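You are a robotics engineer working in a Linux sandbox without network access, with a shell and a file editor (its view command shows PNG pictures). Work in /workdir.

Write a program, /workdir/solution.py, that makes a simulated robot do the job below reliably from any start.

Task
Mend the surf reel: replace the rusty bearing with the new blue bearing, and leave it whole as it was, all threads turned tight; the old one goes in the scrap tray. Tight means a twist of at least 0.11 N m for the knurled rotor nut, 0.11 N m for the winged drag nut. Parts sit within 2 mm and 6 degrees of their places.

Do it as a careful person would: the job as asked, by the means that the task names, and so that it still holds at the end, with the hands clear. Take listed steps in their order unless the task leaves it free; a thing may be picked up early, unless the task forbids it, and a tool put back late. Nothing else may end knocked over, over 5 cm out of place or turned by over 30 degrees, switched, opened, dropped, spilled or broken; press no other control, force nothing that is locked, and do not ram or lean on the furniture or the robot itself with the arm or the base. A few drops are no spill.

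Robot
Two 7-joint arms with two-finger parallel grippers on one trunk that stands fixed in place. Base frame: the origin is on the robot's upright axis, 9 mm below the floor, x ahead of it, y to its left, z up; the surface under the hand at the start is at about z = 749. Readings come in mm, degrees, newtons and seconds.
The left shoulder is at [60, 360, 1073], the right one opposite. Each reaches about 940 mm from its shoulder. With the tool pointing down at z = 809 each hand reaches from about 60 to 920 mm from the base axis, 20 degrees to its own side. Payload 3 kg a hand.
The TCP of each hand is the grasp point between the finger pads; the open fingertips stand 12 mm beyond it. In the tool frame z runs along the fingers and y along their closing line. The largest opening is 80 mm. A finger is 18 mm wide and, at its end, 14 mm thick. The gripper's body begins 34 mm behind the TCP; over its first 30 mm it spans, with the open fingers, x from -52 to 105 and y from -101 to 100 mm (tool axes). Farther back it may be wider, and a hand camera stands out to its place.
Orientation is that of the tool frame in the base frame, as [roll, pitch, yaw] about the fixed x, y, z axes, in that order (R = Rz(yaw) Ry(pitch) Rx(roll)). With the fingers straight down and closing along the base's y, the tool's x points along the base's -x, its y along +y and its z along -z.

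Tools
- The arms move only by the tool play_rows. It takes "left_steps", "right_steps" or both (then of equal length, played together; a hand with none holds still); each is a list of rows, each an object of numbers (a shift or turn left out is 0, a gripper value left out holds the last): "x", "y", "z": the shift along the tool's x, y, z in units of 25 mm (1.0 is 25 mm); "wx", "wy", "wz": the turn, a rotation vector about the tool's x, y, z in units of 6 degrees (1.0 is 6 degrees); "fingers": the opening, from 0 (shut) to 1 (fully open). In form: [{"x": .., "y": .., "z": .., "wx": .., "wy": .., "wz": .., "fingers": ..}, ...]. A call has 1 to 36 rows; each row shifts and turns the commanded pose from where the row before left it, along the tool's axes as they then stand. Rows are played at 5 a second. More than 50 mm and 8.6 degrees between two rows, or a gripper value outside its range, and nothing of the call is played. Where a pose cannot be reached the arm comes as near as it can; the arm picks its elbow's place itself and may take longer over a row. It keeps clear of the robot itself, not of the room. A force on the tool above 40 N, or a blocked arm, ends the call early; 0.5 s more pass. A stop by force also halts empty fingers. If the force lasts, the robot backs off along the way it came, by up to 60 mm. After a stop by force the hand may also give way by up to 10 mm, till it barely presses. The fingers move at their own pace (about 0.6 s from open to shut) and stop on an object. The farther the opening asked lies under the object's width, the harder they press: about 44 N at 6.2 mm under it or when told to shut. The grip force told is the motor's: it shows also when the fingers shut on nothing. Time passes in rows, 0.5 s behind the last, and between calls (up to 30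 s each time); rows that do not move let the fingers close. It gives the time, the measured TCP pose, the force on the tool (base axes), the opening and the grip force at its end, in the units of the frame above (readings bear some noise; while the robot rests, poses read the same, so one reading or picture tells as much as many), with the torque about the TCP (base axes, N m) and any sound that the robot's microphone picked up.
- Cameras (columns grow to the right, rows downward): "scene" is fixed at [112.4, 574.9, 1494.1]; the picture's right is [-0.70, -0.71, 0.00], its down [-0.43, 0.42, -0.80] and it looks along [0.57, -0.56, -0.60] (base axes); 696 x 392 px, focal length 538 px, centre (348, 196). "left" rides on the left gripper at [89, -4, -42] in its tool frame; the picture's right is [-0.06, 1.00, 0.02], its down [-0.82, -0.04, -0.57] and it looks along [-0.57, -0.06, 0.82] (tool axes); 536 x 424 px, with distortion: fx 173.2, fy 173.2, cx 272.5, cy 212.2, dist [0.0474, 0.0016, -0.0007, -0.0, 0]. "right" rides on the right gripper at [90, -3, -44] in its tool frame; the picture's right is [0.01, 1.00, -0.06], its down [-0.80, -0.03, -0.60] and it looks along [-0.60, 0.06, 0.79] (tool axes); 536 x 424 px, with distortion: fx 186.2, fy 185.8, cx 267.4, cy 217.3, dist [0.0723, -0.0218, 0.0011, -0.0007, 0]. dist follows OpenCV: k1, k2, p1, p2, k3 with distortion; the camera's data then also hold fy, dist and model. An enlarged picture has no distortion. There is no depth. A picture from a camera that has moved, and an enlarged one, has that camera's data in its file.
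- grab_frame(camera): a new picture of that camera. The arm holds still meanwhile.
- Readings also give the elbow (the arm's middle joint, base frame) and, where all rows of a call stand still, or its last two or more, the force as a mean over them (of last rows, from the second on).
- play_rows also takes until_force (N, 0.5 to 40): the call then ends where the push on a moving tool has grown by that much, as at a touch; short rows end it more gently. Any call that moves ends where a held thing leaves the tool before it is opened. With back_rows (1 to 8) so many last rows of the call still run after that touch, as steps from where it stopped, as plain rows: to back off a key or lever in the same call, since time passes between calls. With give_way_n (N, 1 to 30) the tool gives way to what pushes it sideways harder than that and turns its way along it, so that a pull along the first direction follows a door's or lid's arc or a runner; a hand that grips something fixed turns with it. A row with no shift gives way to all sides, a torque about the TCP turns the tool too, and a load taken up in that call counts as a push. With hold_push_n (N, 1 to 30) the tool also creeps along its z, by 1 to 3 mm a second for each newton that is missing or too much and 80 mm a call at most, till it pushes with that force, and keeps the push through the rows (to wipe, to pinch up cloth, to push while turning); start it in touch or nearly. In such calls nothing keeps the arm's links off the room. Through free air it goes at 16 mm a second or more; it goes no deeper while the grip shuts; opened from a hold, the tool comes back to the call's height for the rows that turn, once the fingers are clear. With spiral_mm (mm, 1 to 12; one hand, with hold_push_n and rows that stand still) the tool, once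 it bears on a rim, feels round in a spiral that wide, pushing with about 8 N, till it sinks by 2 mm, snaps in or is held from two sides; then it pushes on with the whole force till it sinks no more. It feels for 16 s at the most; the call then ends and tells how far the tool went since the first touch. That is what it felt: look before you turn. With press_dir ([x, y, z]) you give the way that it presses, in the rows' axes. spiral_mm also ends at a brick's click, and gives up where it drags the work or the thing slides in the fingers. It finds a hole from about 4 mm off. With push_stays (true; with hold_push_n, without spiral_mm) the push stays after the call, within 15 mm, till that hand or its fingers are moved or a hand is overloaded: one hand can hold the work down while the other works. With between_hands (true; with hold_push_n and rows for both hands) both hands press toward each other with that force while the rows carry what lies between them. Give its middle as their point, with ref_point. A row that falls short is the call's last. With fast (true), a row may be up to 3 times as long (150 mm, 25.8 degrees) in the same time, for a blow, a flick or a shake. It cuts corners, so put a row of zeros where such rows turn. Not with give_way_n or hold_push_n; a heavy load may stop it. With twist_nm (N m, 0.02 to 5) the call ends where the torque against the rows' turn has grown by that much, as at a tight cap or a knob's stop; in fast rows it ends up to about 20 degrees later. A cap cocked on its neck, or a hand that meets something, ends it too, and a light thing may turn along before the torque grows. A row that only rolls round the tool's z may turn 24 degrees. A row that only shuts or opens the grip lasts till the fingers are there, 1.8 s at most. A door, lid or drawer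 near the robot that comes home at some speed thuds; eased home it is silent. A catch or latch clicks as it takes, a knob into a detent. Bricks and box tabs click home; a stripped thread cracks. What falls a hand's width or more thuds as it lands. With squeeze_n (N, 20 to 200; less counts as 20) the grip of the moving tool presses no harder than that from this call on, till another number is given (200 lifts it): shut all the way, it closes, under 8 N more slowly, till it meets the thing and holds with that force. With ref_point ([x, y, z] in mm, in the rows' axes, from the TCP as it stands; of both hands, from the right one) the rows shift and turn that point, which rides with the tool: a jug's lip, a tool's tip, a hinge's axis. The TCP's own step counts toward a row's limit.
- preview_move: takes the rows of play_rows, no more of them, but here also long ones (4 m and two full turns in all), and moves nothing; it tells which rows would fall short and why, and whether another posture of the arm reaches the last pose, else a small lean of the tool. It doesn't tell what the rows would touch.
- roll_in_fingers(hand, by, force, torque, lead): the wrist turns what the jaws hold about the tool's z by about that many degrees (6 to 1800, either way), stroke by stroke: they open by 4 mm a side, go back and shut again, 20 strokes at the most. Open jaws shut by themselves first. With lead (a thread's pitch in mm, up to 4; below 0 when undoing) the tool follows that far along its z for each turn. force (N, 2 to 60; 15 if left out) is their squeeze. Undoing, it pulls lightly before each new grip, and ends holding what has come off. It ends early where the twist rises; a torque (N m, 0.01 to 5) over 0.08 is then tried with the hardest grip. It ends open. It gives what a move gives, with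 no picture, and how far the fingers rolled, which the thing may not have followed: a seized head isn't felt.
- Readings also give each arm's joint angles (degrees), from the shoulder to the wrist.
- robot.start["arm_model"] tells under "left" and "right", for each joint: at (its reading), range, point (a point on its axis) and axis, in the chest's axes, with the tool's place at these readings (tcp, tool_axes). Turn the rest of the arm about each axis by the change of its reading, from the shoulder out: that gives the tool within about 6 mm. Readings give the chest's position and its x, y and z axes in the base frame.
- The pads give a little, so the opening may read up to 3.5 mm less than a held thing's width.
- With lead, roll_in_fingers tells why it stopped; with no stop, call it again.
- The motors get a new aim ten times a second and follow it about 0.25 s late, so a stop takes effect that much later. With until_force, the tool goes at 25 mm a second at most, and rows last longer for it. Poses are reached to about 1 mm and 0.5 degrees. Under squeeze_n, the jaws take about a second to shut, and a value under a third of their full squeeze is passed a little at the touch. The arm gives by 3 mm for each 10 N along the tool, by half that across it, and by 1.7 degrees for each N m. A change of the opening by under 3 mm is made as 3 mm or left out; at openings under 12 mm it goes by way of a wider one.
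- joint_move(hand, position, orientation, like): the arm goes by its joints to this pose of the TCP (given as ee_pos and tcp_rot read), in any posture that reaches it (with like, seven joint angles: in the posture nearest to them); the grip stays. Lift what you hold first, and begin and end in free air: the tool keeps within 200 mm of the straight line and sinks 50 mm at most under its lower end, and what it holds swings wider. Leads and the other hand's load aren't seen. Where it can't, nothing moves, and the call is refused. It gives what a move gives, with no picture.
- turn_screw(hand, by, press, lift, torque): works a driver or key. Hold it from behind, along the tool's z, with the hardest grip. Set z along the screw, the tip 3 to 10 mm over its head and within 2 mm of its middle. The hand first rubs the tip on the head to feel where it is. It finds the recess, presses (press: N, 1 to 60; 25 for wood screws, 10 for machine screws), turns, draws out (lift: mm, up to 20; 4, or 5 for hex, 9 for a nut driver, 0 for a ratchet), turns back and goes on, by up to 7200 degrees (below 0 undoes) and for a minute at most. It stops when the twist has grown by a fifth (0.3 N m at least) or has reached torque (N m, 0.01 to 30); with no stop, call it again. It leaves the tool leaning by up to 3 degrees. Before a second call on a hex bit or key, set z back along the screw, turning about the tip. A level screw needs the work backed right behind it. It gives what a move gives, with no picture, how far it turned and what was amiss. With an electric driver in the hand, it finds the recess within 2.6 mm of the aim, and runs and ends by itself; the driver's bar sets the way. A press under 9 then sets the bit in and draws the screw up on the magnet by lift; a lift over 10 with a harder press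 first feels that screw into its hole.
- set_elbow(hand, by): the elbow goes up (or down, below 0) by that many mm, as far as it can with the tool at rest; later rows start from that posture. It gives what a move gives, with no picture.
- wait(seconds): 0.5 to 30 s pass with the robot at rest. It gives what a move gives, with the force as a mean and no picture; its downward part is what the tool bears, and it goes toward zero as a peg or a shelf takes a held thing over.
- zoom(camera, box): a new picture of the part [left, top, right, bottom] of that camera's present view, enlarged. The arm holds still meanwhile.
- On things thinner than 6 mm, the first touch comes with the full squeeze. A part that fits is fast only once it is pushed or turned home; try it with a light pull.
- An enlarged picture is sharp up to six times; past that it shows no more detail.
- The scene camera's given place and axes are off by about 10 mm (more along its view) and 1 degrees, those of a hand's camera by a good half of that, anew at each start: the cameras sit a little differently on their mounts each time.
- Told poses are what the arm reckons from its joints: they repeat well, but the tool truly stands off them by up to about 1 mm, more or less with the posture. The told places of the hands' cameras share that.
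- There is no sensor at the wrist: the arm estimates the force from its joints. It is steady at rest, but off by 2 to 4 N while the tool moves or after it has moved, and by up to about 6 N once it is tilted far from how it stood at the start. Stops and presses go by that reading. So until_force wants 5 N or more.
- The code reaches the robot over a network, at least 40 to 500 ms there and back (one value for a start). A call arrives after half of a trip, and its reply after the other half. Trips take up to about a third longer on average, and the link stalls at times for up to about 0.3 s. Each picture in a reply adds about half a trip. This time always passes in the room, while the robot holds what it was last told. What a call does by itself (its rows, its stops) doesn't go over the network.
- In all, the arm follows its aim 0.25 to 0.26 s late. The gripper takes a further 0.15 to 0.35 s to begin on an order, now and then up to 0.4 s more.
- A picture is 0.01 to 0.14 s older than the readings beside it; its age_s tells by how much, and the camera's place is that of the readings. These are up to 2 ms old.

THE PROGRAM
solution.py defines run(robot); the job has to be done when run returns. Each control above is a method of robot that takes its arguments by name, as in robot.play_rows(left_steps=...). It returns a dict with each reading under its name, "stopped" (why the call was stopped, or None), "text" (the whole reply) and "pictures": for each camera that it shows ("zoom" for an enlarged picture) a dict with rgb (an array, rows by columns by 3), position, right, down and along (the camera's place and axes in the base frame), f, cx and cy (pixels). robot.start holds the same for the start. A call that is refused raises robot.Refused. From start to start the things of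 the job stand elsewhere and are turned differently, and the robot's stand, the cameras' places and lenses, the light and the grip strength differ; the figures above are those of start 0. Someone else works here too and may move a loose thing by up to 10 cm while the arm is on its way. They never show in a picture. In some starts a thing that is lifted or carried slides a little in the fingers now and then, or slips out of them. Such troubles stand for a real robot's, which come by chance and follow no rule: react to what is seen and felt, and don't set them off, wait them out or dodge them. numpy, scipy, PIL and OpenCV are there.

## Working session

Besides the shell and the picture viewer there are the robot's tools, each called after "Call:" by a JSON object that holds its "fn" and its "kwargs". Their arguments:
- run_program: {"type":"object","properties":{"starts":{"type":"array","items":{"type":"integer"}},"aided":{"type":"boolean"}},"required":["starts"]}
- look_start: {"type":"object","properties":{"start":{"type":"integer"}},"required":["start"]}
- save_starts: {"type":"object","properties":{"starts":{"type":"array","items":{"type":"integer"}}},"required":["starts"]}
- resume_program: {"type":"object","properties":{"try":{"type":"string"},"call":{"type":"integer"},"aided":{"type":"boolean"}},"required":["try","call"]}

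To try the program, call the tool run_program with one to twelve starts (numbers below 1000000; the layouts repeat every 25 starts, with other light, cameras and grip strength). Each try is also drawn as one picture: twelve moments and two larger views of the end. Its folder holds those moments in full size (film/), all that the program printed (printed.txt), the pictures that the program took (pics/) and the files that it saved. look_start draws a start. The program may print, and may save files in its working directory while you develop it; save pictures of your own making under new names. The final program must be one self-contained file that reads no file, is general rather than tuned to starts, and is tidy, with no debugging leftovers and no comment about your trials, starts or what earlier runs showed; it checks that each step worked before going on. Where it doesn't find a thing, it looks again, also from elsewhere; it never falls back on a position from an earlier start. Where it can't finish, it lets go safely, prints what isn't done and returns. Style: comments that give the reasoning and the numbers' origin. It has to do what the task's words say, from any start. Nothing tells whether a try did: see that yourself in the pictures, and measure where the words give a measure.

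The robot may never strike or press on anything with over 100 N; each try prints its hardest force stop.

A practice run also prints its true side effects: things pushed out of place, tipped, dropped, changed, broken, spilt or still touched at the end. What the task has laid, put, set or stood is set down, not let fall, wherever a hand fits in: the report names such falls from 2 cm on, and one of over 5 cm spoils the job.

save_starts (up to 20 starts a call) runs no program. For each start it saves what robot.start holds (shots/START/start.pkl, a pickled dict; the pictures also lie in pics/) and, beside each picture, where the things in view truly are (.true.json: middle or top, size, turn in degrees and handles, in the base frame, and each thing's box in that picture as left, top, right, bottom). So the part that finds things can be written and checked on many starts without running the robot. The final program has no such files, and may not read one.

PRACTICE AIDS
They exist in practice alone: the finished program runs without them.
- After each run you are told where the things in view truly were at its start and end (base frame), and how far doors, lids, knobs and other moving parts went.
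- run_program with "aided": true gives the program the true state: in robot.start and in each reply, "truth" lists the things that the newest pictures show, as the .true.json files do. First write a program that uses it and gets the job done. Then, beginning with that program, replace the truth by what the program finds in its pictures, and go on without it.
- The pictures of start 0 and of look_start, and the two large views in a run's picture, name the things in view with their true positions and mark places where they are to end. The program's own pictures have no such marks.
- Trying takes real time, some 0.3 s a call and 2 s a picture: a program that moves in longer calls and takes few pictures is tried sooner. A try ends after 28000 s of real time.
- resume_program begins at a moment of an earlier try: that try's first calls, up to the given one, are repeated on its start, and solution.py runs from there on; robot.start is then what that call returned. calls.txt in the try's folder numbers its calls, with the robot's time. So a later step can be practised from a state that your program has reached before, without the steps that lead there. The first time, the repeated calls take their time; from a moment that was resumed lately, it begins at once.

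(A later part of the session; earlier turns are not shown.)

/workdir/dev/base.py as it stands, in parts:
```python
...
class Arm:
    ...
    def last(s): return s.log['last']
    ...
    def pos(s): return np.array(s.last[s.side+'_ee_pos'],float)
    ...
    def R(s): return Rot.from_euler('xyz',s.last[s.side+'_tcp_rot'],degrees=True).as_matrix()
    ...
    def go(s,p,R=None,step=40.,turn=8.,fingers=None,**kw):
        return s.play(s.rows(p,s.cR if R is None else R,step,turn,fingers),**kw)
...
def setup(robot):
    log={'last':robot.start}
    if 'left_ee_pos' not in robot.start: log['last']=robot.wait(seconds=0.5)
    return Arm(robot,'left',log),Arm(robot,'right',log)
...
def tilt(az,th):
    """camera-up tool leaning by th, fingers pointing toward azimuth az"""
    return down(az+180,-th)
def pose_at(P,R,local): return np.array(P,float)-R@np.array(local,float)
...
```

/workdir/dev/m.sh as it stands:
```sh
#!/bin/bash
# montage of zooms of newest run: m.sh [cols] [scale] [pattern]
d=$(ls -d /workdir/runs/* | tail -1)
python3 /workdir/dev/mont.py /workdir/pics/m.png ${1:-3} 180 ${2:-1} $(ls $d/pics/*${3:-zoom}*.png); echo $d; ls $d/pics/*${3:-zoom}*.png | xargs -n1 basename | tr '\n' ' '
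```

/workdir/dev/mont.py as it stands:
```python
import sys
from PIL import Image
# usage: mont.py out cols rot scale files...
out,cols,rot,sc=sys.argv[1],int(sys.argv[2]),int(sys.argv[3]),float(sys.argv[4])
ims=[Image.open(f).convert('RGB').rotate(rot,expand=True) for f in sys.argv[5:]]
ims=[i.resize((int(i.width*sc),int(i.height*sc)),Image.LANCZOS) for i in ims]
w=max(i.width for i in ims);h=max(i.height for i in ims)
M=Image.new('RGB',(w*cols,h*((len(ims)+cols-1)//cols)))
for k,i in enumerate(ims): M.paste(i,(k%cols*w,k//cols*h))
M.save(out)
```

Call:
{"fn": "resume_program", "kwargs": {"try": "026_start0", "call": 315, "aided": true}}

```text
start 0: the program ran to its end; ended at 517 s after 26 calls; force stops 1, the hardest at 40 N; side effects: none; picture: runs/027_start0/film.png
truly, at the start (base frame, mm): blue bearing middle [453.0, 65.0, 754.0], turned -21.0 degrees; surf reel rotor middle [607.0, 84.0, 861.0], turned -89.0 degrees; surf reel spool middle [599.0, 84.0, 881.0], turned -89.0 degrees; winged drag nut middle [599.0, 84.0, 915.0], turned -89.0 degrees; scrap tray top [666.0, -88.0, 753.0], turned -97.0 degrees
truly, at the end (base frame, mm): blue bearing middle [453.0, 65.0, 754.0], turned -21.0 degrees; bearing retainer middle [599.0, -15.0, 754.0], turned -89.0 degrees; surf reel rotor middle [648.0, 203.0, 777.0], turned -90.0 degrees; clicker gear middle [470.0, -19.0, 752.0], turned -89.0 degrees; red spool shim middle [529.0, -14.0, 751.0], turned -90.0 degrees; surf reel spool middle [490.0, 200.0, 773.0], turned -89.0 degrees; knurled rotor nut middle [529.0, 35.0, 755.0], turned -89.0 degrees; winged drag nut middle [560.0, 200.0, 758.0], turned 0.0 degrees; rusty bearing middle [599.0, 84.0, 844.0], turned -84.0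 degrees; scrap tray top [666.0, -88.0, 753.0], turned -97.0 degrees; scrap tray middle [666.0, -88.0, 760.0], turned -97.0 degrees; pawl spring middle [619.0, 333.0, 753.0], turned -167.0 degrees; surf reel leaflet middle [905.0, 20.0, 881.0], turned -78.0 degrees; fly reel spool middle [717.0, 354.0, 769.0], turned -131.0 degrees; pawl spring middle [636.0, 432.0, 753.0], turned -160.0 degrees; gear bridge middle [445.0, -410.0, 786.0], turned -110.0 degrees
pull 471.4 [0.  0.1 0. ] [ -0.9  -0.5 -11.3] 20.6 43.3 [599.0, 84.0, 842.0] 0 [837.0, 848.0]
wait 478.2 [0.  0.1 0.1] [ -1.9  -0.3 -12.6] 20.6 44.1 [599.0, 84.0, 842.0] 0 [837.0, 848.0]
wait 484.9 [0.  0.1 0.1] [ -1.9  -0.3 -12.6] 20.6 44.0 [599.0, 84.0, 842.0] 0 [837.0, 848.0]
slow 491.7 [0.6 0.1 1.6] [ -4.1   0.6 -14.6] 20.6 43.6 [599.0, 84.0, 843.0] 1 [837.0, 849.0]
wait 498.4 [0.7 0.2 1.9] [ -4.3   0.7 -15.9] 20.6 44.5 [599.0, 84.0, 843.0] 1 [837.0, 849.0]
slow 505.2 [1.1 0.  3.6] [ -7.    1.1 -16.9] 20.5 44.1 [599.0, 84.0, 844.0] 0 [838.0, 849.0]
slow 509.0 [ 4.8  0.1 11.6] [-4.5  2.5 -5.8] 9.4 44.3 [599.0, 84.0, 844.0] 2 [837.0, 850.0]
slow 516.6 [ 4.8  0.1 11.6] [ 13.4  -2.3 -10.7] 9.4 44.5 [599.0, 84.0, 844.0] 2 [837.0, 850.0]
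```

```bash
cd /workdir; dev/m.sh 3 0.8
```

```text
/workdir/runs/027_start0
375_zoom.png 378_zoom.png 382_zoom.png 385_zoom.png 388_zoom.png 391_zoom.png 395_zoom.png 398_zoom.png 401_zoom.png 
```

View /workdir/pics/m.png

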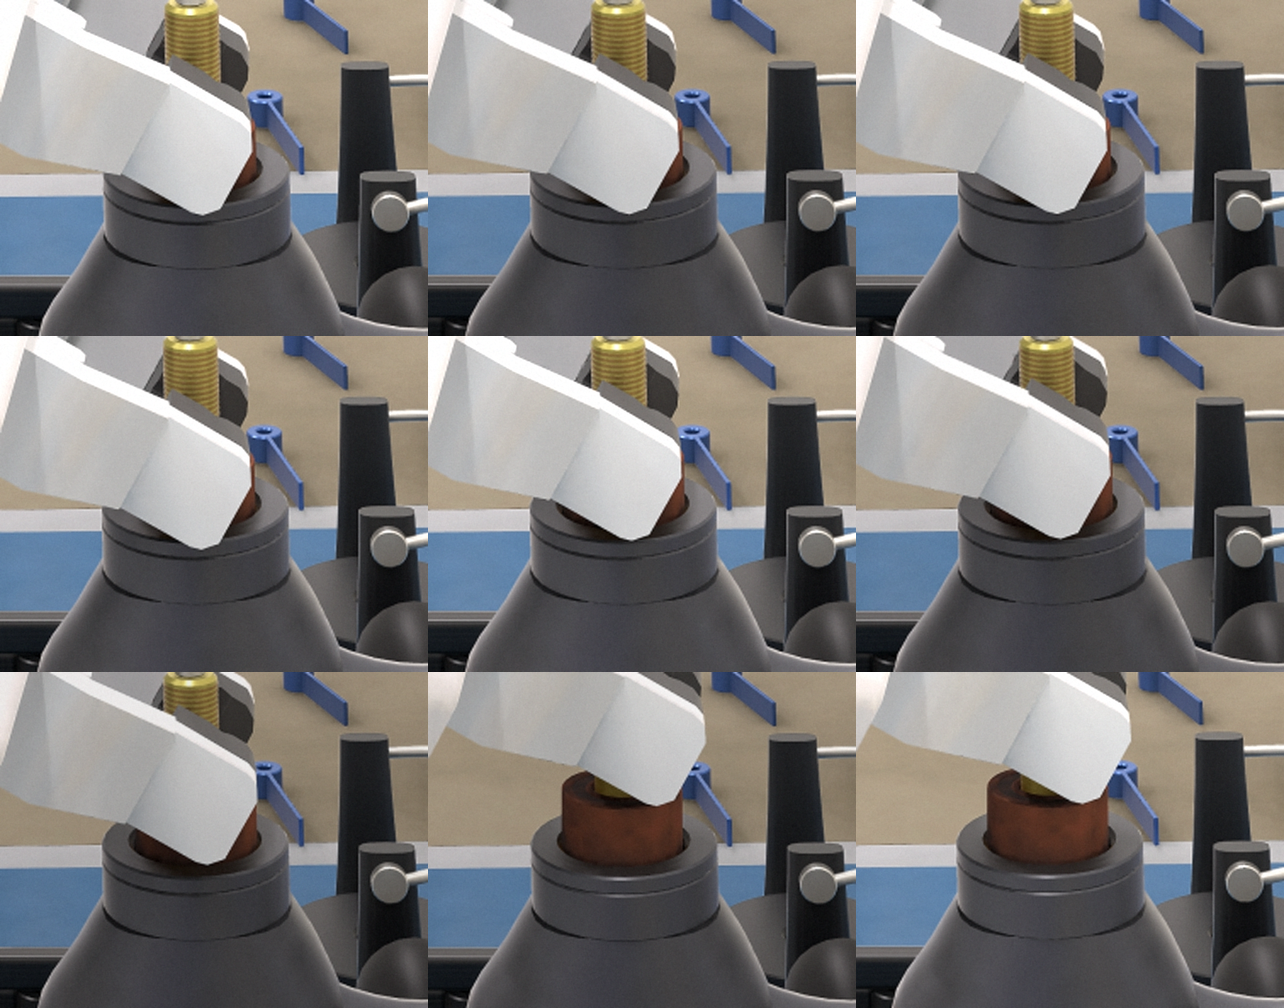

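```bash
cd /workdir && ls && ls runs && cat dev/base.py && cat dev/e1.py && cat dev/m.sh
```

```text
dev
lay.py
pics
runs
shots
solution.py
start0
002_start1
003_start0
004_start0
005_start0
006_start0
007_start0
008_start0
009_start0
010_start0
011_start0
012_start0
013_start0
014_start0
015_start0
016_start0
017_start0
018_start0
019_start0
020_start0
021_start0
022_start0
023_start0
024_start0
025_start0
026_start0
027_start0
import numpy as np, cv2, math
from scipy.spatial.transform import Rotation as Rot

def down(yaw=0.0, pitch=0.0):
    """tool straight down; yaw about base z, pitch leans fingers toward the camera's far side"""
    R0=np.diag([-1.0,1.0,-1.0])
    return Rot.from_euler('z',yaw,degrees=True).as_matrix()@Rot.from_euler('y',-pitch,degrees=True).as_matrix()@R0

class Arm:
    def __init__(s, robot, side, log):
        s.r=robot; s.side=side; s.log=log; s.sync()
    def sync(s): s.cp=s.pos; s.cR=s.R
    @property
    def last(s): return s.log['last']
    @property
    def pos(s): return np.array(s.last[s.side+'_ee_pos'],float)
    @property
    def R(s): return Rot.from_euler('xyz',s.last[s.side+'_tcp_rot'],degrees=True).as_matrix()
    @property
    def width(s): return s.last[s.side+'_width']
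    @property
    def force(s): return np.array(s.last[s.side+'_contact_force'],float)
    def rows(s,p,R,step=40.,turn=8.,fingers=None,p0=None,R0=None):
        p0=s.cp if p0 is None else p0; R0=s.cR if R0 is None else R0
        p=np.array(p,float); rv=Rot.from_matrix(R0.T@R).as_rotvec()
        n=max(1,int(math.ceil(max(np.linalg.norm(p-p0)/step,np.degrees(np.linalg.norm(rv))/turn))))
        out=[];Rc=R0
        for i in range(n):
            d=Rc.T@((p-p0)/n)/25; w=np.degrees(rv)/n/6
            row=dict(x=d[0],y=d[1],z=d[2],wx=w[0],wy=w[1],wz=w[2])
            if fingers is not None: row['fingers']=fingers/80
            out.append({k:float(v) for k,v in row.items()}); Rc=Rc@Rot.from_rotvec(rv/n).as_matrix()
        return out
    def play(s,rows,**kw):
        for i in range(0,len(rows),36):
            r=s.r.play_rows(**{s.side+'_steps':rows[i:i+36]},**kw); s.log['last']=r
            for q in rows[i:i+36]:
                s.cp=s.cp+s.cR@np.array([q.get(k,0) for k in 'xyz'])*25
                s.cR=s.cR@Rot.from_rotvec(np.radians(6*np.array([q.get(k,0) for k in ('wx','wy','wz')]))).as_matrix()
            if r['stopped'] or 'out of reach' in r['text'] or kw.get('hold_push_n') or kw.get('give_way_n'): s.sync()
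            if r['stopped']: break
        return r
    def go(s,p,R=None,step=40.,turn=8.,fingers=None,**kw):
        return s.play(s.rows(p,s.cR if R is None else R,step,turn,fingers),**kw)
    def call(s,name,**kw):
        r=getattr(s.r,name)(**kw); s.log['last']=r; s.sync(); return r

def project(cam,P):
    P=np.atleast_2d(np.array(P,float))-np.array(cam['position'])
    x=P@np.array(cam['right']);y=P@np.array(cam['down']);z=P@np.array(cam['along'])
    x=x/z;y=y/z
    if cam.get('dist') is not None:
        k1,k2,p1,p2,k3=cam['dist'];r2=x*x+y*y;f=1+k1*r2+k2*r2**2+k3*r2**3
        x,y=x*f+2*p1*x*y+p2*(r2+2*x*x),y*f+p1*(r2+2*y*y)+2*p2*x*y
    return np.stack([cam['cx']+cam['f']*x,cam['cy']+cam.get('fy',cam['f'])*y],-1)

def zoom_at(robot,side,cam,P,half):
    """zoom on point P with half-width half (px)"""
    u,v=project(cam,P)[0]
    return robot.zoom(camera=side,box=[int(u-half),int(v-half*0.79),int(u+half),int(v+half*0.79)])
def camnow(arm,cam0,p0,R0):
    c=dict(cam0);R=arm.R@R0.T
    c['position']=arm.pos+R@(np.array(cam0['position'])-p0)
    for k in('right','down','along'):c[k]=R@np.array(cam0[k])
    return c
def st(a,tag=''):
    r=a.last;s=a.side
    print(f"{tag} t={r['clock']} p={r[s+'_ee_pos']} rot={r[s+'_tcp_rot']} F={r[s+'_contact_force']} T={r[s+'_torque']} w={r[s+'_width']} g={r[s+'_grasp_force']} j7={r[s+'_joint angles'][6]} stop={(r['stopped'] or '')[:70]}")
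    known=('clock','left_','right_','chest ','left joints','right joints')
    for l in r['text'].split('\n'):
        if not l.startswith(known+('stopped in','stops so far')): print('     |',l)
def tr(r,names=None):
    for t in r.get('truth') or []:
        if any(k in t['name'] for k in ('pawl','leaflet','fly','gear cover','gear bridge','tray','wooden','bronze')): continue
        if names and not any(n in t['name'] for n in names): continue
        print('     T',t['name'],t.get('centre'),t['size'],t['yaw'],t.get('tilt'),t.get('foot_top_z'))
def setup(robot):
    log={'last':robot.start}
    if 'left_ee_pos' not in robot.start: log['last']=robot.wait(seconds=0.5)
    return Arm(robot,'left',log),Arm(robot,'right',log)
def snap(robot,side,P,half,names=None):
    c=robot.grab_frame(camera=side)['pictures'][side]
    r=zoom_at(robot,side,c,P,half); tr(r,names); return r
def tilt(az,th):
    """camera-up tool leaning by th, fingers pointing toward azimuth az"""
    return down(az+180,-th)
def pose_at(P,R,local): return np.array(P,float)-R@np.array(local,float)
def cone_rows(a,axis_xy,deg,dz=0,turn=8.0,p0=None,R0=None):
    p=a.cp if p0 is None else p0;R=a.cR if R0 is None else R0
    n=int(math.ceil(abs(deg)/turn));Q=Rot.from_euler('z',deg/n,degrees=True).as_matrix();c=np.array([axis_xy[0],axis_xy[1],0.])
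    out=[]
    for i in range(n):
        p2=c+Q@(p-c)+[0,0,dz/n];R2=Q@R
        out+=a.rows(p2,R2,step=1e3,turn=1e3,p0=p,R0=R);p,R=p2,R2
    return out
def ty(robot,side='right',names=('knurled','reel rotor')):
    r=robot.grab_frame(camera=side)
    print('      ',[(t['name'][:8],t['centre'],t['yaw'],t['tilt'],t['foot_top_z']) for t in r['truth'] if any(n in t['name'] for n in names)])
def run(robot):
    L,Rr=setup(robot)
    A=[599.2,84.2];p0=L.pos
    def rep(k):
        t=[t for t in robot.grab_frame(camera='left')['truth']+[dict(name='rusty',centre=[0,0,0],tilt=0,foot_top_z=0)] if 'rusty' in t['name']][0]
        print(k,L.last['clock'],(L.pos-p0).round(1),L.force,L.width,L.last['left_grasp_force'],t['centre'],t['tilt'],t['foot_top_z'])
    c=robot.grab_frame(camera='right')['pictures']['right']
    z=lambda:zoom_at(robot,'right',c,A+[850],15)
    z()
    L.go(p0+[0,0,4.2],step=1);rep('pull');z()
    for k in range(2): L.log['last']=robot.wait(seconds=6);rep('wait');z()
    L.go(p0+[0,0,7.2],step=.1);rep('slow');z()
    L.log['last']=robot.wait(seconds=6);rep('wait');z()
    L.go(p0+[0,0,10.2],step=.1);rep('slow');z()
    L.go(p0+[0,0,13.2],step=.2);rep('slow');z()
    L.go(p0+[0,0,16.2],step=.2);rep('slow');z()
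#!/bin/bash
# montage of zooms of newest run: m.sh [cols] [scale] [pattern]
d=$(ls -d /workdir/runs/* | tail -1)
python3 /workdir/dev/mont.py /workdir/pics/m.png ${1:-3} 180 ${2:-1} $(ls $d/pics/*${3:-zoom}*.png); echo $d; ls $d/pics/*${3:-zoom}*.png | xargs -n1 basename | tr '\n' ' '
```

View /workdir/start0/pics/000_scene.png

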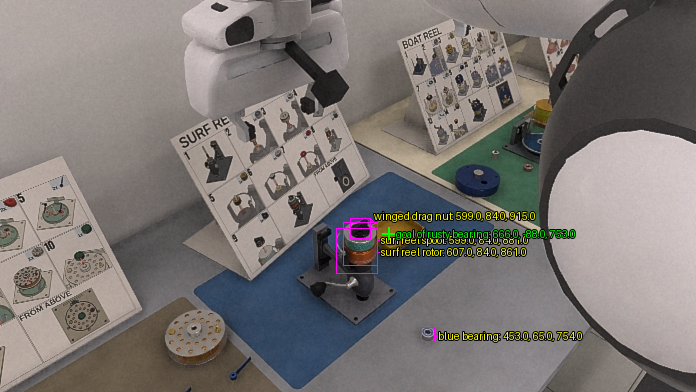

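```bash
cd /workdir && ls pics runs/00[2-5]*/pics | head -120; for r in 022 023 024 025 026 027; do echo == $r; tail -30 runs/${r}_start0/printed.txt | cut -c1-220; done
```

```text
pics:
m.png

runs/002_start1/pics:
000_left.json
000_left.png
000_right.json
000_right.png
000_scene.json
000_scene.png

runs/003_start0/pics:
000_left.json
000_left.png
000_right.json
000_right.png
000_scene.json
000_scene.png
001_zoom.json
001_zoom.png
002_zoom.json
002_zoom.png
003_zoom.json
003_zoom.png
004_zoom.json
004_zoom.png

runs/004_start0/pics:
000_left.json
000_left.png
000_right.json
000_right.png
000_scene.json
000_scene.png
003_right.json
003_right.png

runs/005_start0/pics:
000_left.json
000_left.png
000_right.json
000_right.png
000_scene.json
000_scene.png
003_right.json
003_right.png
004_zoom.json
004_zoom.png
005_zoom.json
005_zoom.png
006_zoom.json
006_zoom.png
007_zoom.json
007_zoom.png
008_zoom.json
008_zoom.png
009_zoom.json
009_zoom.png
010_zoom.json
010_zoom.png
012_zoom.json
012_zoom.png
== 022
== 023
--- 35 -2 neck 843.8047823550266
grip t=464.1 p=[593.5, 84.3, 855.0] rot=[-179.9, -34.8, 0.0] F=[0.7, -1.0, 3.5] T=[0.15, 0.48, 0.01] w=20.2 g=43.7 j7=-69.6 stop=
Traceback (most recent call last):
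  File "solution.py", line 111, in run
    t=[t for t in robot.grab_frame(camera='right')['truth'] if 'rusty' in t['name']][0]
      ~~~~~~~~~~~~~~~~~~~~~~~~~~~~~~~~~~~~~~~~~~~~~~~~~~~~~~~~~~~~~~~~~~~~~~~~~~~~~~^^^
IndexError: list index out of range
== 024
--- 35 -2 neck 843.8047823550266
grip t=464.1 p=[593.5, 84.3, 855.0] rot=[-179.9, -34.8, 0.0] F=[0.7, -1.0, 3.5] T=[0.15, 0.48, 0.01] w=20.2 g=43.7 j7=-69.6 stop=
1 [0. 0. 0.] [-1.4 -1.5 -1.9] 20.2 44.1 [599.0, 84.0, 842.0] 0 [837.0, 848.0]
2 [0.1 0.  0. ] [-2.  -1.6 -5.1] 20.2 44.1 [599.0, 84.0, 842.0] 0 [837.0, 848.0]
3 [ 0.  -0.1  0.2] [ -3.1  -2.9 -10.3] 20.2 44.3 [599.0, 84.0, 842.0] 0 [837.0, 848.0]
4 [ 0.1 -0.2  0.9] [ -2.7  -2.8 -12. ] 20.2 43.7 [599.0, 84.0, 842.0] 0 [837.0, 848.0]
5 [0.5 0.  2.3] [ -2.9  -1.8 -16.1] 20.2 44.6 [599.0, 84.0, 843.0] 0 [838.0, 849.0]
6 [0.8 0.  3.4] [ -1.3   0.7 -17.1] 20.2 43.9 [599.0, 84.0, 844.0] 0 [838.0, 849.0]
== 025
grip t=461.4 p=[594.2, 84.3, 866.9] rot=[180.0, -34.9, 0.2] F=[1.6, -1.8, 1.8] T=[0.15, 0.62, 0.31] w=9.4 g=44.2 j7=-73.5 stop=
1 [0. 0. 0.] [-1.2 -0.7 -2.3] [0. 0. 0.] [ 0.  -1.2 -2.3] 9.4 43.9
2 [0. 0. 0.] [-3.  -1.  -9.3] [0.  0.  0.1] [ -1.9  -1.5 -10. ] 9.4 44.5
3 [0.  0.  0.1] [ -2.1  -2.1 -12. ] [0.1 0.  0.1] [ -2.   -2.1 -12.4] 9.4 43.7
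4 [0.1 0.  0.1] [ -4.7  -1.4 -16. ] [0.1 0.  0.1] [ -2.   -2.5 -17.2] 9.4 44.1
5 [0.1 0.  0.2] [ -3.8  -2.2 -18.9] [0.1 0.  0.2] [ -1.6  -3.1 -19.1] 9.4 43.9
6 [0.1 0.  0.2] [ -2.1  -3.4 -22.4] [0.1 0.  0.2] [ -3.5  -2.6 -21. ] 9.4 44.3
7 [0.1 0.  0.3] [ -0.6  -4.7 -25.6] [0.1 0.  0.3] [  0.3  -5.1 -25.7] 9.4 43.8
8 [0.1 0.  0.3] [ -0.6  -5.2 -28. ] [0.1 0.  0.4] [ -0.3  -5.1 -27.2] 9.4 43.9
grip t=503.3 p=[594.2, 84.4, 855.1] rot=[-180.0, -35.1, 0.1] F=[1.0, -0.8, 0.8] T=[-0.14, 0.21, 0.15] w=20.2 g=44.4 j7=-68.4 stop=
 t=504.4 p=[595.0, 84.3, 867.0] rot=[-180.0, -35.1, 0.2] F=[3.1, -0.7, -3.7] T=[-0.26, 0.23, -0.34] w=9.4 g=44.2 j7=-72.9 stop=
       [('rusty be', [599.0, 84.0, 844.0], -86.0, 2, [838.0, 850.0])]
 t=505.7 p=[595.0, 84.3, 867.0] rot=[-180.0, -35.1, 0.2] F=[2.7, -0.5, -3.3] T=[-0.05, 0.59, -0.15] w=9.4 g=44.2 j7=-72.7 stop=
       [('rusty be', [599.0, 84.0, 844.0], -86.0, 2, [838.0, 850.0])]
== 026
--- neck 841.7186711706271
grip t=469.7 p=[595.9, 84.3, 853.7] rot=[-179.8, -60.3, -0.3] F=[0.3, 0.4, 2.9] T=[-0.16, 0.51, -0.02] w=20.6 g=44.4 j7=-18.0 stop=
1 [0.  0.1 0. ] [-0.2  0.3 -0.9] 20.6 43.9 [599.0, 84.0, 842.0] 0 [837.0, 848.0]
2 [0.  0.1 0. ] [ -2.1   0.  -10.2] 20.6 43.9 [599.0, 84.0, 842.0] 0 [837.0, 848.0]
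3 [0.  0.1 0.1] [ -2.1  -0.2 -13.4] 20.6 43.9 [599.0, 84.0, 842.0] 0 [837.0, 848.0]
4 [0.3 0.1 0.6] [ -1.9  -0.1 -15.2] 20.6 43.7 [599.0, 84.0, 843.0] 0 [837.0, 848.0]
5 [ 0.4 -0.1  2. ] [ -1.8  -0.1 -15.3] 20.6 44.1 [599.0, 84.0, 843.0] 0 [838.0, 849.0]
6 [0.8 0.  2.6] [ -1.8  -0.3 -16.9] 20.5 43.9 [599.0, 84.0, 844.0] 1 [838.0, 849.0]
7 [0.9 0.2 4.2] [ -0.9   0.1 -17.1] 20.5 43.7 [599.0, 84.0, 845.0] 0 [839.0, 850.0]
8 [0.9 0.2 4.4] [ -1.2   0.1 -17.1] 20.5 43.6 [599.0, 84.0, 845.0] 0 [839.0, 850.0]
9 [1.  0.  5.6] [ -2.2   1.1 -16.6] 20.5 43.9 [599.0, 84.0, 845.0] 0 [840.0, 851.0]
10 [ 1.1 -0.1  6.7] [ -2.    0.2 -16.3] 20.5 44.1 [599.0, 84.0, 846.0] 0 [841.0, 852.0]
== 027
pull 471.4 [0.  0.1 0. ] [ -0.9  -0.5 -11.3] 20.6 43.3 [599.0, 84.0, 842.0] 0 [837.0, 848.0]
wait 478.2 [0.  0.1 0.1] [ -1.9  -0.3 -12.6] 20.6 44.1 [599.0, 84.0, 842.0] 0 [837.0, 848.0]
wait 484.9 [0.  0.1 0.1] [ -1.9  -0.3 -12.6] 20.6 44.0 [599.0, 84.0, 842.0] 0 [837.0, 848.0]
slow 491.7 [0.6 0.1 1.6] [ -4.1   0.6 -14.6] 20.6 43.6 [599.0, 84.0, 843.0] 1 [837.0, 849.0]
wait 498.4 [0.7 0.2 1.9] [ -4.3   0.7 -15.9] 20.6 44.5 [599.0, 84.0, 843.0] 1 [837.0, 849.0]
slow 505.2 [1.1 0.  3.6] [ -7.    1.1 -16.9] 20.5 44.1 [599.0, 84.0, 844.0] 0 [838.0, 849.0]
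slow 509.0 [ 4.8  0.1 11.6] [-4.5  2.5 -5.8] 9.4 44.3 [599.0, 84.0, 844.0] 2 [837.0, 850.0]
slow 516.6 [ 4.8  0.1 11.6] [ 13.4  -2.3 -10.7] 9.4 44.5 [599.0, 84.0, 844.0] 2 [837.0, 850.0]
```

```bash
cd /workdir && python3 - <<'E'
from PIL import Image
import glob
fs=sorted(glob.glob('runs/005_start0/pics/*zoom.png'))+sorted(glob.glob('runs/003_start0/pics/*zoom.png'))
ims=[Image.open(f) for f in fs]
print([(f,i.size) for f,i in zip(fs,ims)])
E
python3 dev/mont.py pics/m.png 3 180 1 $(ls runs/005_start0/pics/*zoom.png)
```

```text
[('runs/005_start0/pics/004_zoom.png', (536, 421)), ('runs/005_start0/pics/005_zoom.png', (536, 421)), ('runs/005_start0/pics/006_zoom.png', (536, 421)), ('runs/005_start0/pics/007_zoom.png', (536, 421)), ('runs/005_start0/pics/008_zoom.png', (536, 421)), ('runs/005_start0/pics/009_zoom.png', (536, 421)), ('runs/005_start0/pics/010_zoom.png', (536, 421)), ('runs/005_start0/pics/012_zoom.png', (536, 421)), ('runs/003_start0/pics/001_zoom.png', (696, 392)), ('runs/003_start0/pics/002_zoom.png', (696, 392)), ('runs/003_start0/pics/003_zoom.png', (536, 421)), ('runs/003_start0/pics/004_zoom.png', (536, 421))]
```

View /workdir/pics/m.png

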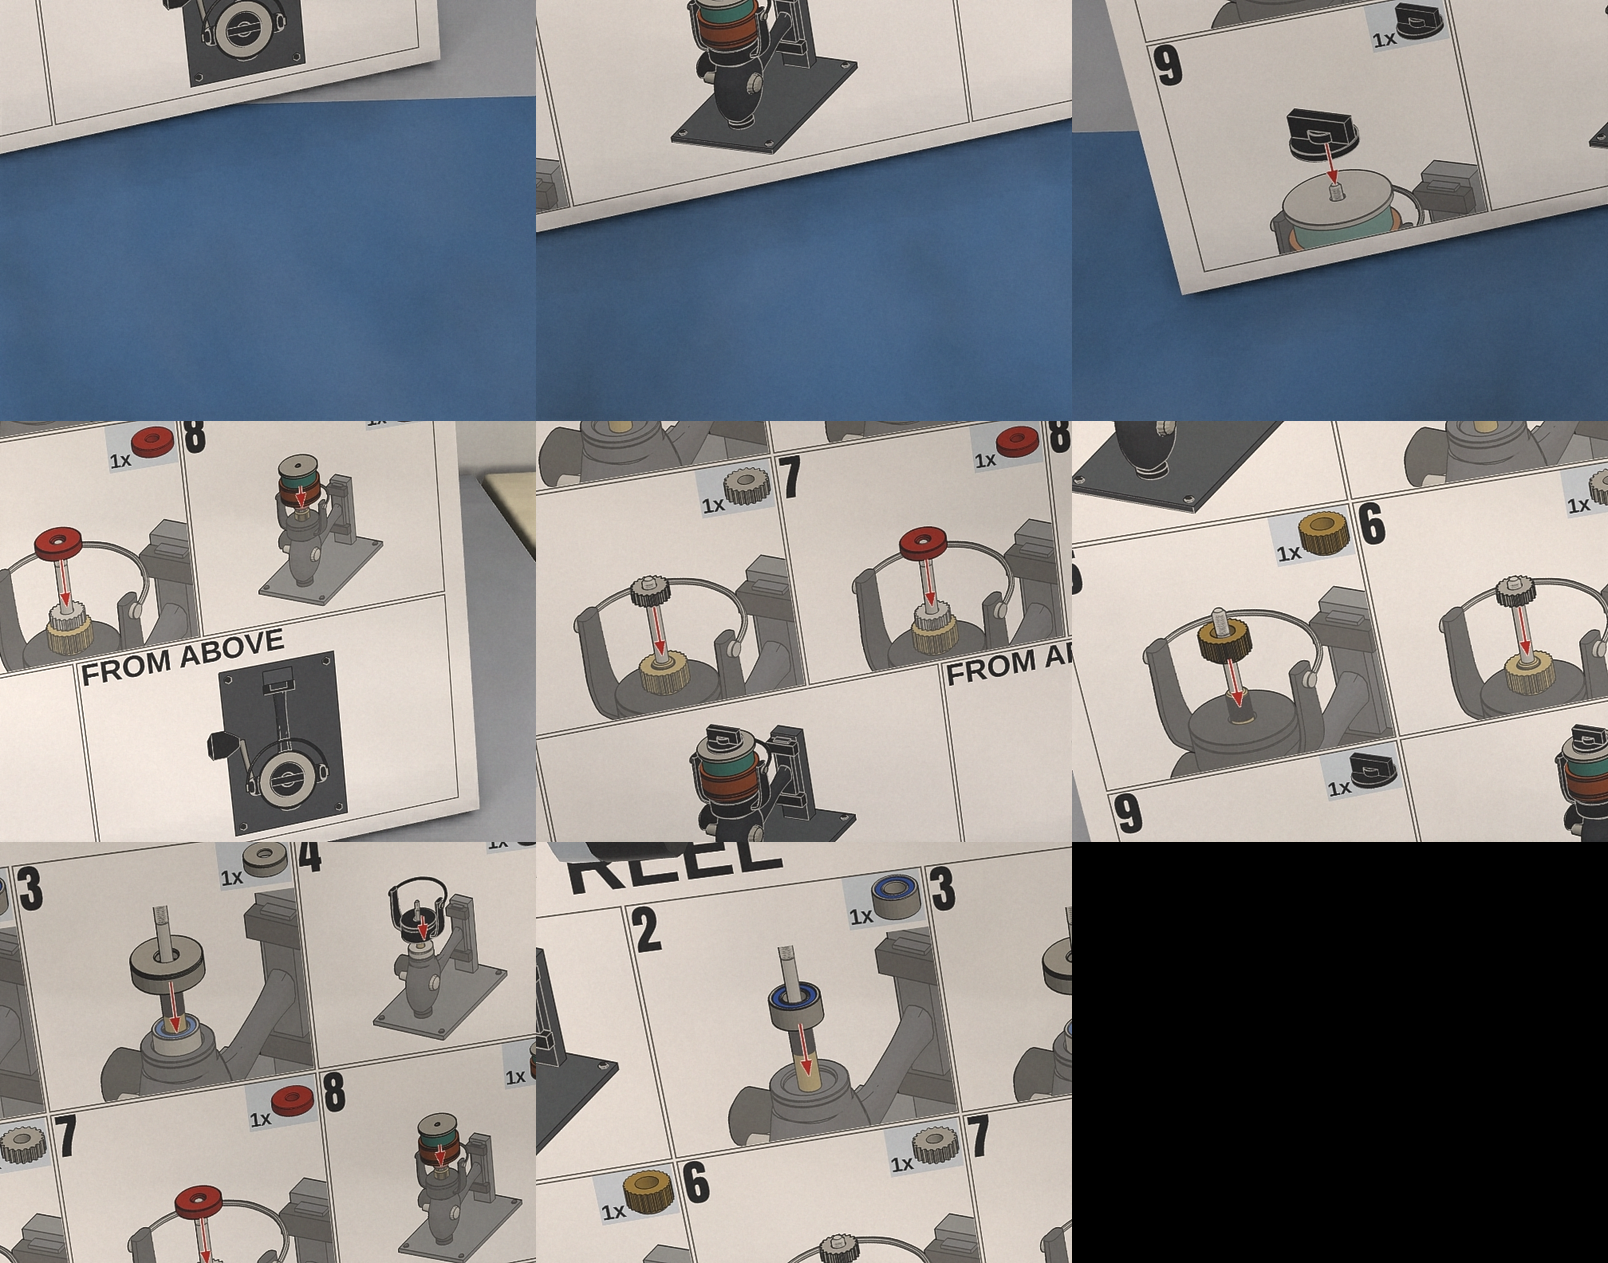

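```bash
cd /workdir && cat > dev/e1.py <<'E'
def run(robot):
    L,Rr=setup(robot)
    A=[599.2,84.2];p0=L.pos.copy();R0=L.R.copy()
    def rep(k,pic=True):
        t=dict(centre=0,tilt=0,foot_top_z=0)
        if pic: t=[t for t in robot.grab_frame(camera='left')['truth']+[dict(name='rusty',centre=[0,0,0],tilt=0,foot_top_z=0)] if 'rusty' in t['name']][0]
        print(k,L.last['clock'],(L.pos-p0).round(1),L.force,L.width,L.last['left_grasp_force'],t['centre'],t['tilt'],t['foot_top_z'])
    for rnd in range(3):
        for k in range(1,8):
            L.go(p0+[0,0,2.4+1.2*k]);rep('pull%d'%k,k in(4,7))
        L.go(L.cp,fingers=30);L.go(p0);rep('open')
        L.go(p0,fingers=0,squeeze_n=200);L.go(p0);rep('grip')
    for k in range(1,14):
        L.go(p0+[0,0,2*k]);rep('pull%d'%k,k%3==1)
E
cat dev/base.py dev/e1.py > solution.py
```

```text
(no output)
```

Call:
{"fn": "resume_program", "kwargs": {"try": "026_start0", "call": 315, "aided": true}}

```text
start 0: the program ran to its end; ended at 512 s after 63 calls; force stops 0; side effects: surf rusty is still touched; picture: runs/028_start0/film.png
truly, at the start (base frame, mm): blue bearing middle [453.0, 65.0, 754.0], turned -21.0 degrees; surf reel rotor middle [607.0, 84.0, 861.0], turned -89.0 degrees; surf reel spool middle [599.0, 84.0, 881.0], turned -89.0 degrees; winged drag nut middle [599.0, 84.0, 915.0], turned -89.0 degrees; scrap tray top [666.0, -88.0, 753.0], turned -97.0 degrees
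truly, at the end (base frame, mm): blue bearing middle [453.0, 65.0, 754.0], turned -21.0 degrees; bearing retainer middle [599.0, -15.0, 754.0], turned -89.0 degrees; surf reel rotor middle [648.0, 203.0, 777.0], turned -90.0 degrees; clicker gear middle [470.0, -19.0, 752.0], turned -89.0 degrees; red spool shim middle [529.0, -14.0, 751.0], turned -90.0 degrees; surf reel spool middle [490.0, 200.0, 773.0], turned -89.0 degrees; knurled rotor nut middle [529.0, 35.0, 755.0], turned -89.0 degrees; winged drag nut middle [560.0, 200.0, 758.0], turned 0.0 degrees; rusty bearing middle [599.0, 84.0, 881.0], turned -84.0 degrees; scrap tray top [666.0, -88.0, 753.0], turned -97.0 degrees; scrap tray middle [666.0, -88.0, 760.0], turned -97.0 degrees; pawl spring middle [619.0, 333.0, 753.0], turned -167.0 degrees; surf reel leaflet middle [905.0, 20.0, 881.0], turned -78.0 degrees; fly reel spool middle [717.0, 354.0, 769.0], turned -131.0 degrees; pawl spring middle [636.0, 432.0, 753.0], turned -160.0 degrees; gear bridge middle [445.0, -410.0, 786.0], turned -110.0 degrees
n 478.2 [0.8 0.3 0. ] [0.6 2.2 1.8] 30.6 0.0 [599.0, 84.0, 846.0] 0 [840.0, 851.0]
grip 480.2 [ 0.9  0.3 -0.1] [0.4 2.6 1.8] 20.6 43.6 [599.0, 84.0, 846.0] 0 [840.0, 851.0]
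pull1 481.1 [ 0.9  0.3 -0.1] [  1.    1.4 -11.3] 20.6 44.0 0 0 0
pull2 481.9 [0.9 0.3 0. ] [ -2.    1.6 -17.8] 20.6 44.5 0 0 0
pull3 482.6 [0.8 0.1 1. ] [ -2.6   1.8 -17.2] 20.6 44.0 0 0 0
pull4 483.4 [1.  0.2 2.2] [ -2.4   1.3 -18.4] 20.5 43.6 [599.0, 84.0, 847.0] 0 [842.0, 853.0]
pull5 484.3 [1.1 0.1 3.3] [ -1.5   0.9 -19.4] 20.5 44.4 0 0 0
pull6 485.0 [0.9 0.1 4.5] [ -2.3   0.5 -20. ] 20.5 44.3 0 0 0
pull7 485.8 [0.8 0.1 5.8] [ -0.5   1.7 -19.8] 20.5 44.1 [599.0, 84.0, 851.0] 0 [845.0, 856.0]
open 488.8 [ 0.8 -0.3  0.3] [1.3 0.9 2.7] 30.6 0.0 [599.0, 84.0, 851.0] 0 [845.0, 856.0]
grip 490.9 [-0.1 -0.1 -0.1] [0.1 1.9 2.2] 20.6 44.0 [599.0, 84.0, 851.0] 0 [845.0, 856.0]
pull1 491.7 [-0.1 -0.1 -0.1] [ 0.3  0.8 -7.3] 20.6 44.3 0 0 0
pull2 492.5 [-0.1 -0.1  0. ] [ -1.8   1.  -14.1] 20.6 44.1 0 0 0
pull3 493.3 [ 0.1 -0.1  0.9] [ -2.7   0.7 -18.7] 20.6 44.3 0 0 0
pull4 494.0 [-0.1  0.4  2.2] [ -3.1   1.4 -18.9] 20.6 43.9 [599.0, 84.0, 853.0] 0 [847.0, 858.0]
pull5 494.9 [0.2 0.2 3.2] [ -2.7   0.4 -18.8] 20.6 43.9 0 0 0
pull6 495.7 [0.1 0.2 4.2] [ -2.   -0.2 -18.5] 20.6 44.2 0 0 0
pull7 496.4 [0.1 0.2 5.1] [ -1.9   0.1 -18.5] 20.6 44.3 [599.0, 84.0, 856.0] 0 [850.0, 861.0]
open 499.5 [-0.1  0.   0. ] [ 1.  -1.4  3.8] 30.7 0.1 [599.0, 84.0, 856.0] 0 [850.0, 861.0]
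grip 501.5 [0. 0. 0.] [ 0.6 -1.4  5.7] 20.6 43.9 [599.0, 84.0, 856.0] 0 [850.0, 861.0]
pull1 502.4 [0. 0. 0.] [ 1.1 -1.5  0.3] 20.6 43.5 [599.0, 84.0, 856.0] 0 [850.0, 861.0]
pull2 503.2 [0. 0. 0.] [ 0.2 -1.9 -8.3] 20.6 44.3 0 0 0
pull3 504.0 [0. 0. 0.] [ -1.3  -2.1 -17. ] 20.6 43.8 0 0 0
pull4 504.8 [-0.1  0.1  2.7] [ -2.   -2.2 -18.2] 20.6 43.8 [599.0, 84.0, 859.0] 0 [853.0, 864.0]
pull5 505.6 [0.2 0.  4.7] [ -2.8  -3.  -17.8] 20.6 44.1 0 0 0
pull6 506.4 [0.1 0.1 6.8] [ -3.   -1.3 -18.1] 20.6 44.3 0 0 0
pull7 507.2 [0.  0.  8.1] [ -4.   -0.8 -18.3] 20.6 43.5 [599.0, 84.0, 864.0] 0 [858.0, 869.0]
pull8 508.1 [ 0.1  0.  10.2] [ -3.1   0.  -19.5] 20.6 43.8 0 0 0
pull9 508.8 [ 0.   0.1 12.6] [ -3.3  -0.1 -19.1] 20.6 43.8 0 0 0
pull10 509.6 [ 0.9 -0.1 19.7] [-1.2 -0.5 -0.6] 20.6 44.7 [601.0, 84.0, 878.0] 0 [873.0, 884.0]
pull11 510.5 [-0.1  0.1 21.2] [1.9 0.1 1.6] 20.6 44.2 0 0 0
pull12 511.2 [ 0.  -0.1 23.3] [ 1.2 -0.6  1.9] 20.6 44.3 0 0 0
pull13 512.0 [ 0.   0.1 25.2] [-0.4 -1.   1.7] 20.6 44.3 [599.0, 84.0, 881.0] 0 [875.0, 887.0]
```

```bash
cd /workdir && cat > dev/e1.py <<'E'
def run(robot):
    L,Rr=setup(robot)
    A=[599.2,84.2]
    def tru():
        for cam in ('left','right'):
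            ts=[t for t in robot.grab_frame(camera=cam)['truth'] if 'rusty' in t['name']]
            if ts: return ts[0]['centre'],ts[0]['tilt'],ts[0]['foot_top_z']
    L.go(L.cp,fingers=32)
    for th,loc,comp in ((45,(-7,10),1),(35,(-7,10),1),(60,(-8,10),1),(60,(-9,5),1),(70,(-9,5),1),(45,(-4,7),1)):
        R=tilt(0,th);s,c=math.sin(math.radians(th)),math.cos(math.radians(th))
        h=(loc[0]+9)*s+(12-loc[1])*c
        p0=pose_at(A+[840+h],R,[loc[0],0,loc[1]])
        L.go(p0+[0,0,6],R,step=5,turn=4,fingers=32)
        L.go(p0+[0,0,-2],step=1,until_force=6);zt=L.pos[2];p0[2]=zt+0.2
        L.go(p0);L.go(p0,fingers=0,squeeze_n=200);L.go(p0)
        print('---',th,loc,'touch',round(zt-(pose_at(A+[840+h],R,[loc[0],0,loc[1]])[2]),2),(L.pos-p0).round(1),L.force,L.width)
        kz=0.15*s*s+0.3*c*c;kx=0.15*s*c
        g=np.array([-kx*18*comp,0,kz*18])
        L.go(p0+g*0.7)
        for k in range(0,6):
            L.go(p0+g+[0,0,k*1.0]);print(k,(L.pos-p0).round(1),L.force,L.width,end=' | ')
        print();print(tru())
        up=L.pos[2]-p0[2]
        L.go(p0+[0,0,up]);L.go(L.cp,fingers=32);L.go(p0+[0,0,4.5]);L.go(L.cp,fingers=0);L.go(L.cp)
        L.go(p0+[kx*20,0,-6],step=1,until_force=26);print('push',(L.pos-p0).round(1),L.force,L.last['stopped'] and L.last['stopped'][:40])
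        L.go(L.pos,fingers=32);L.go(L.cp+[0,0,4]);print(tru())
E
cat dev/base.py dev/e1.py > solution.py
```

```text
(no output)
```

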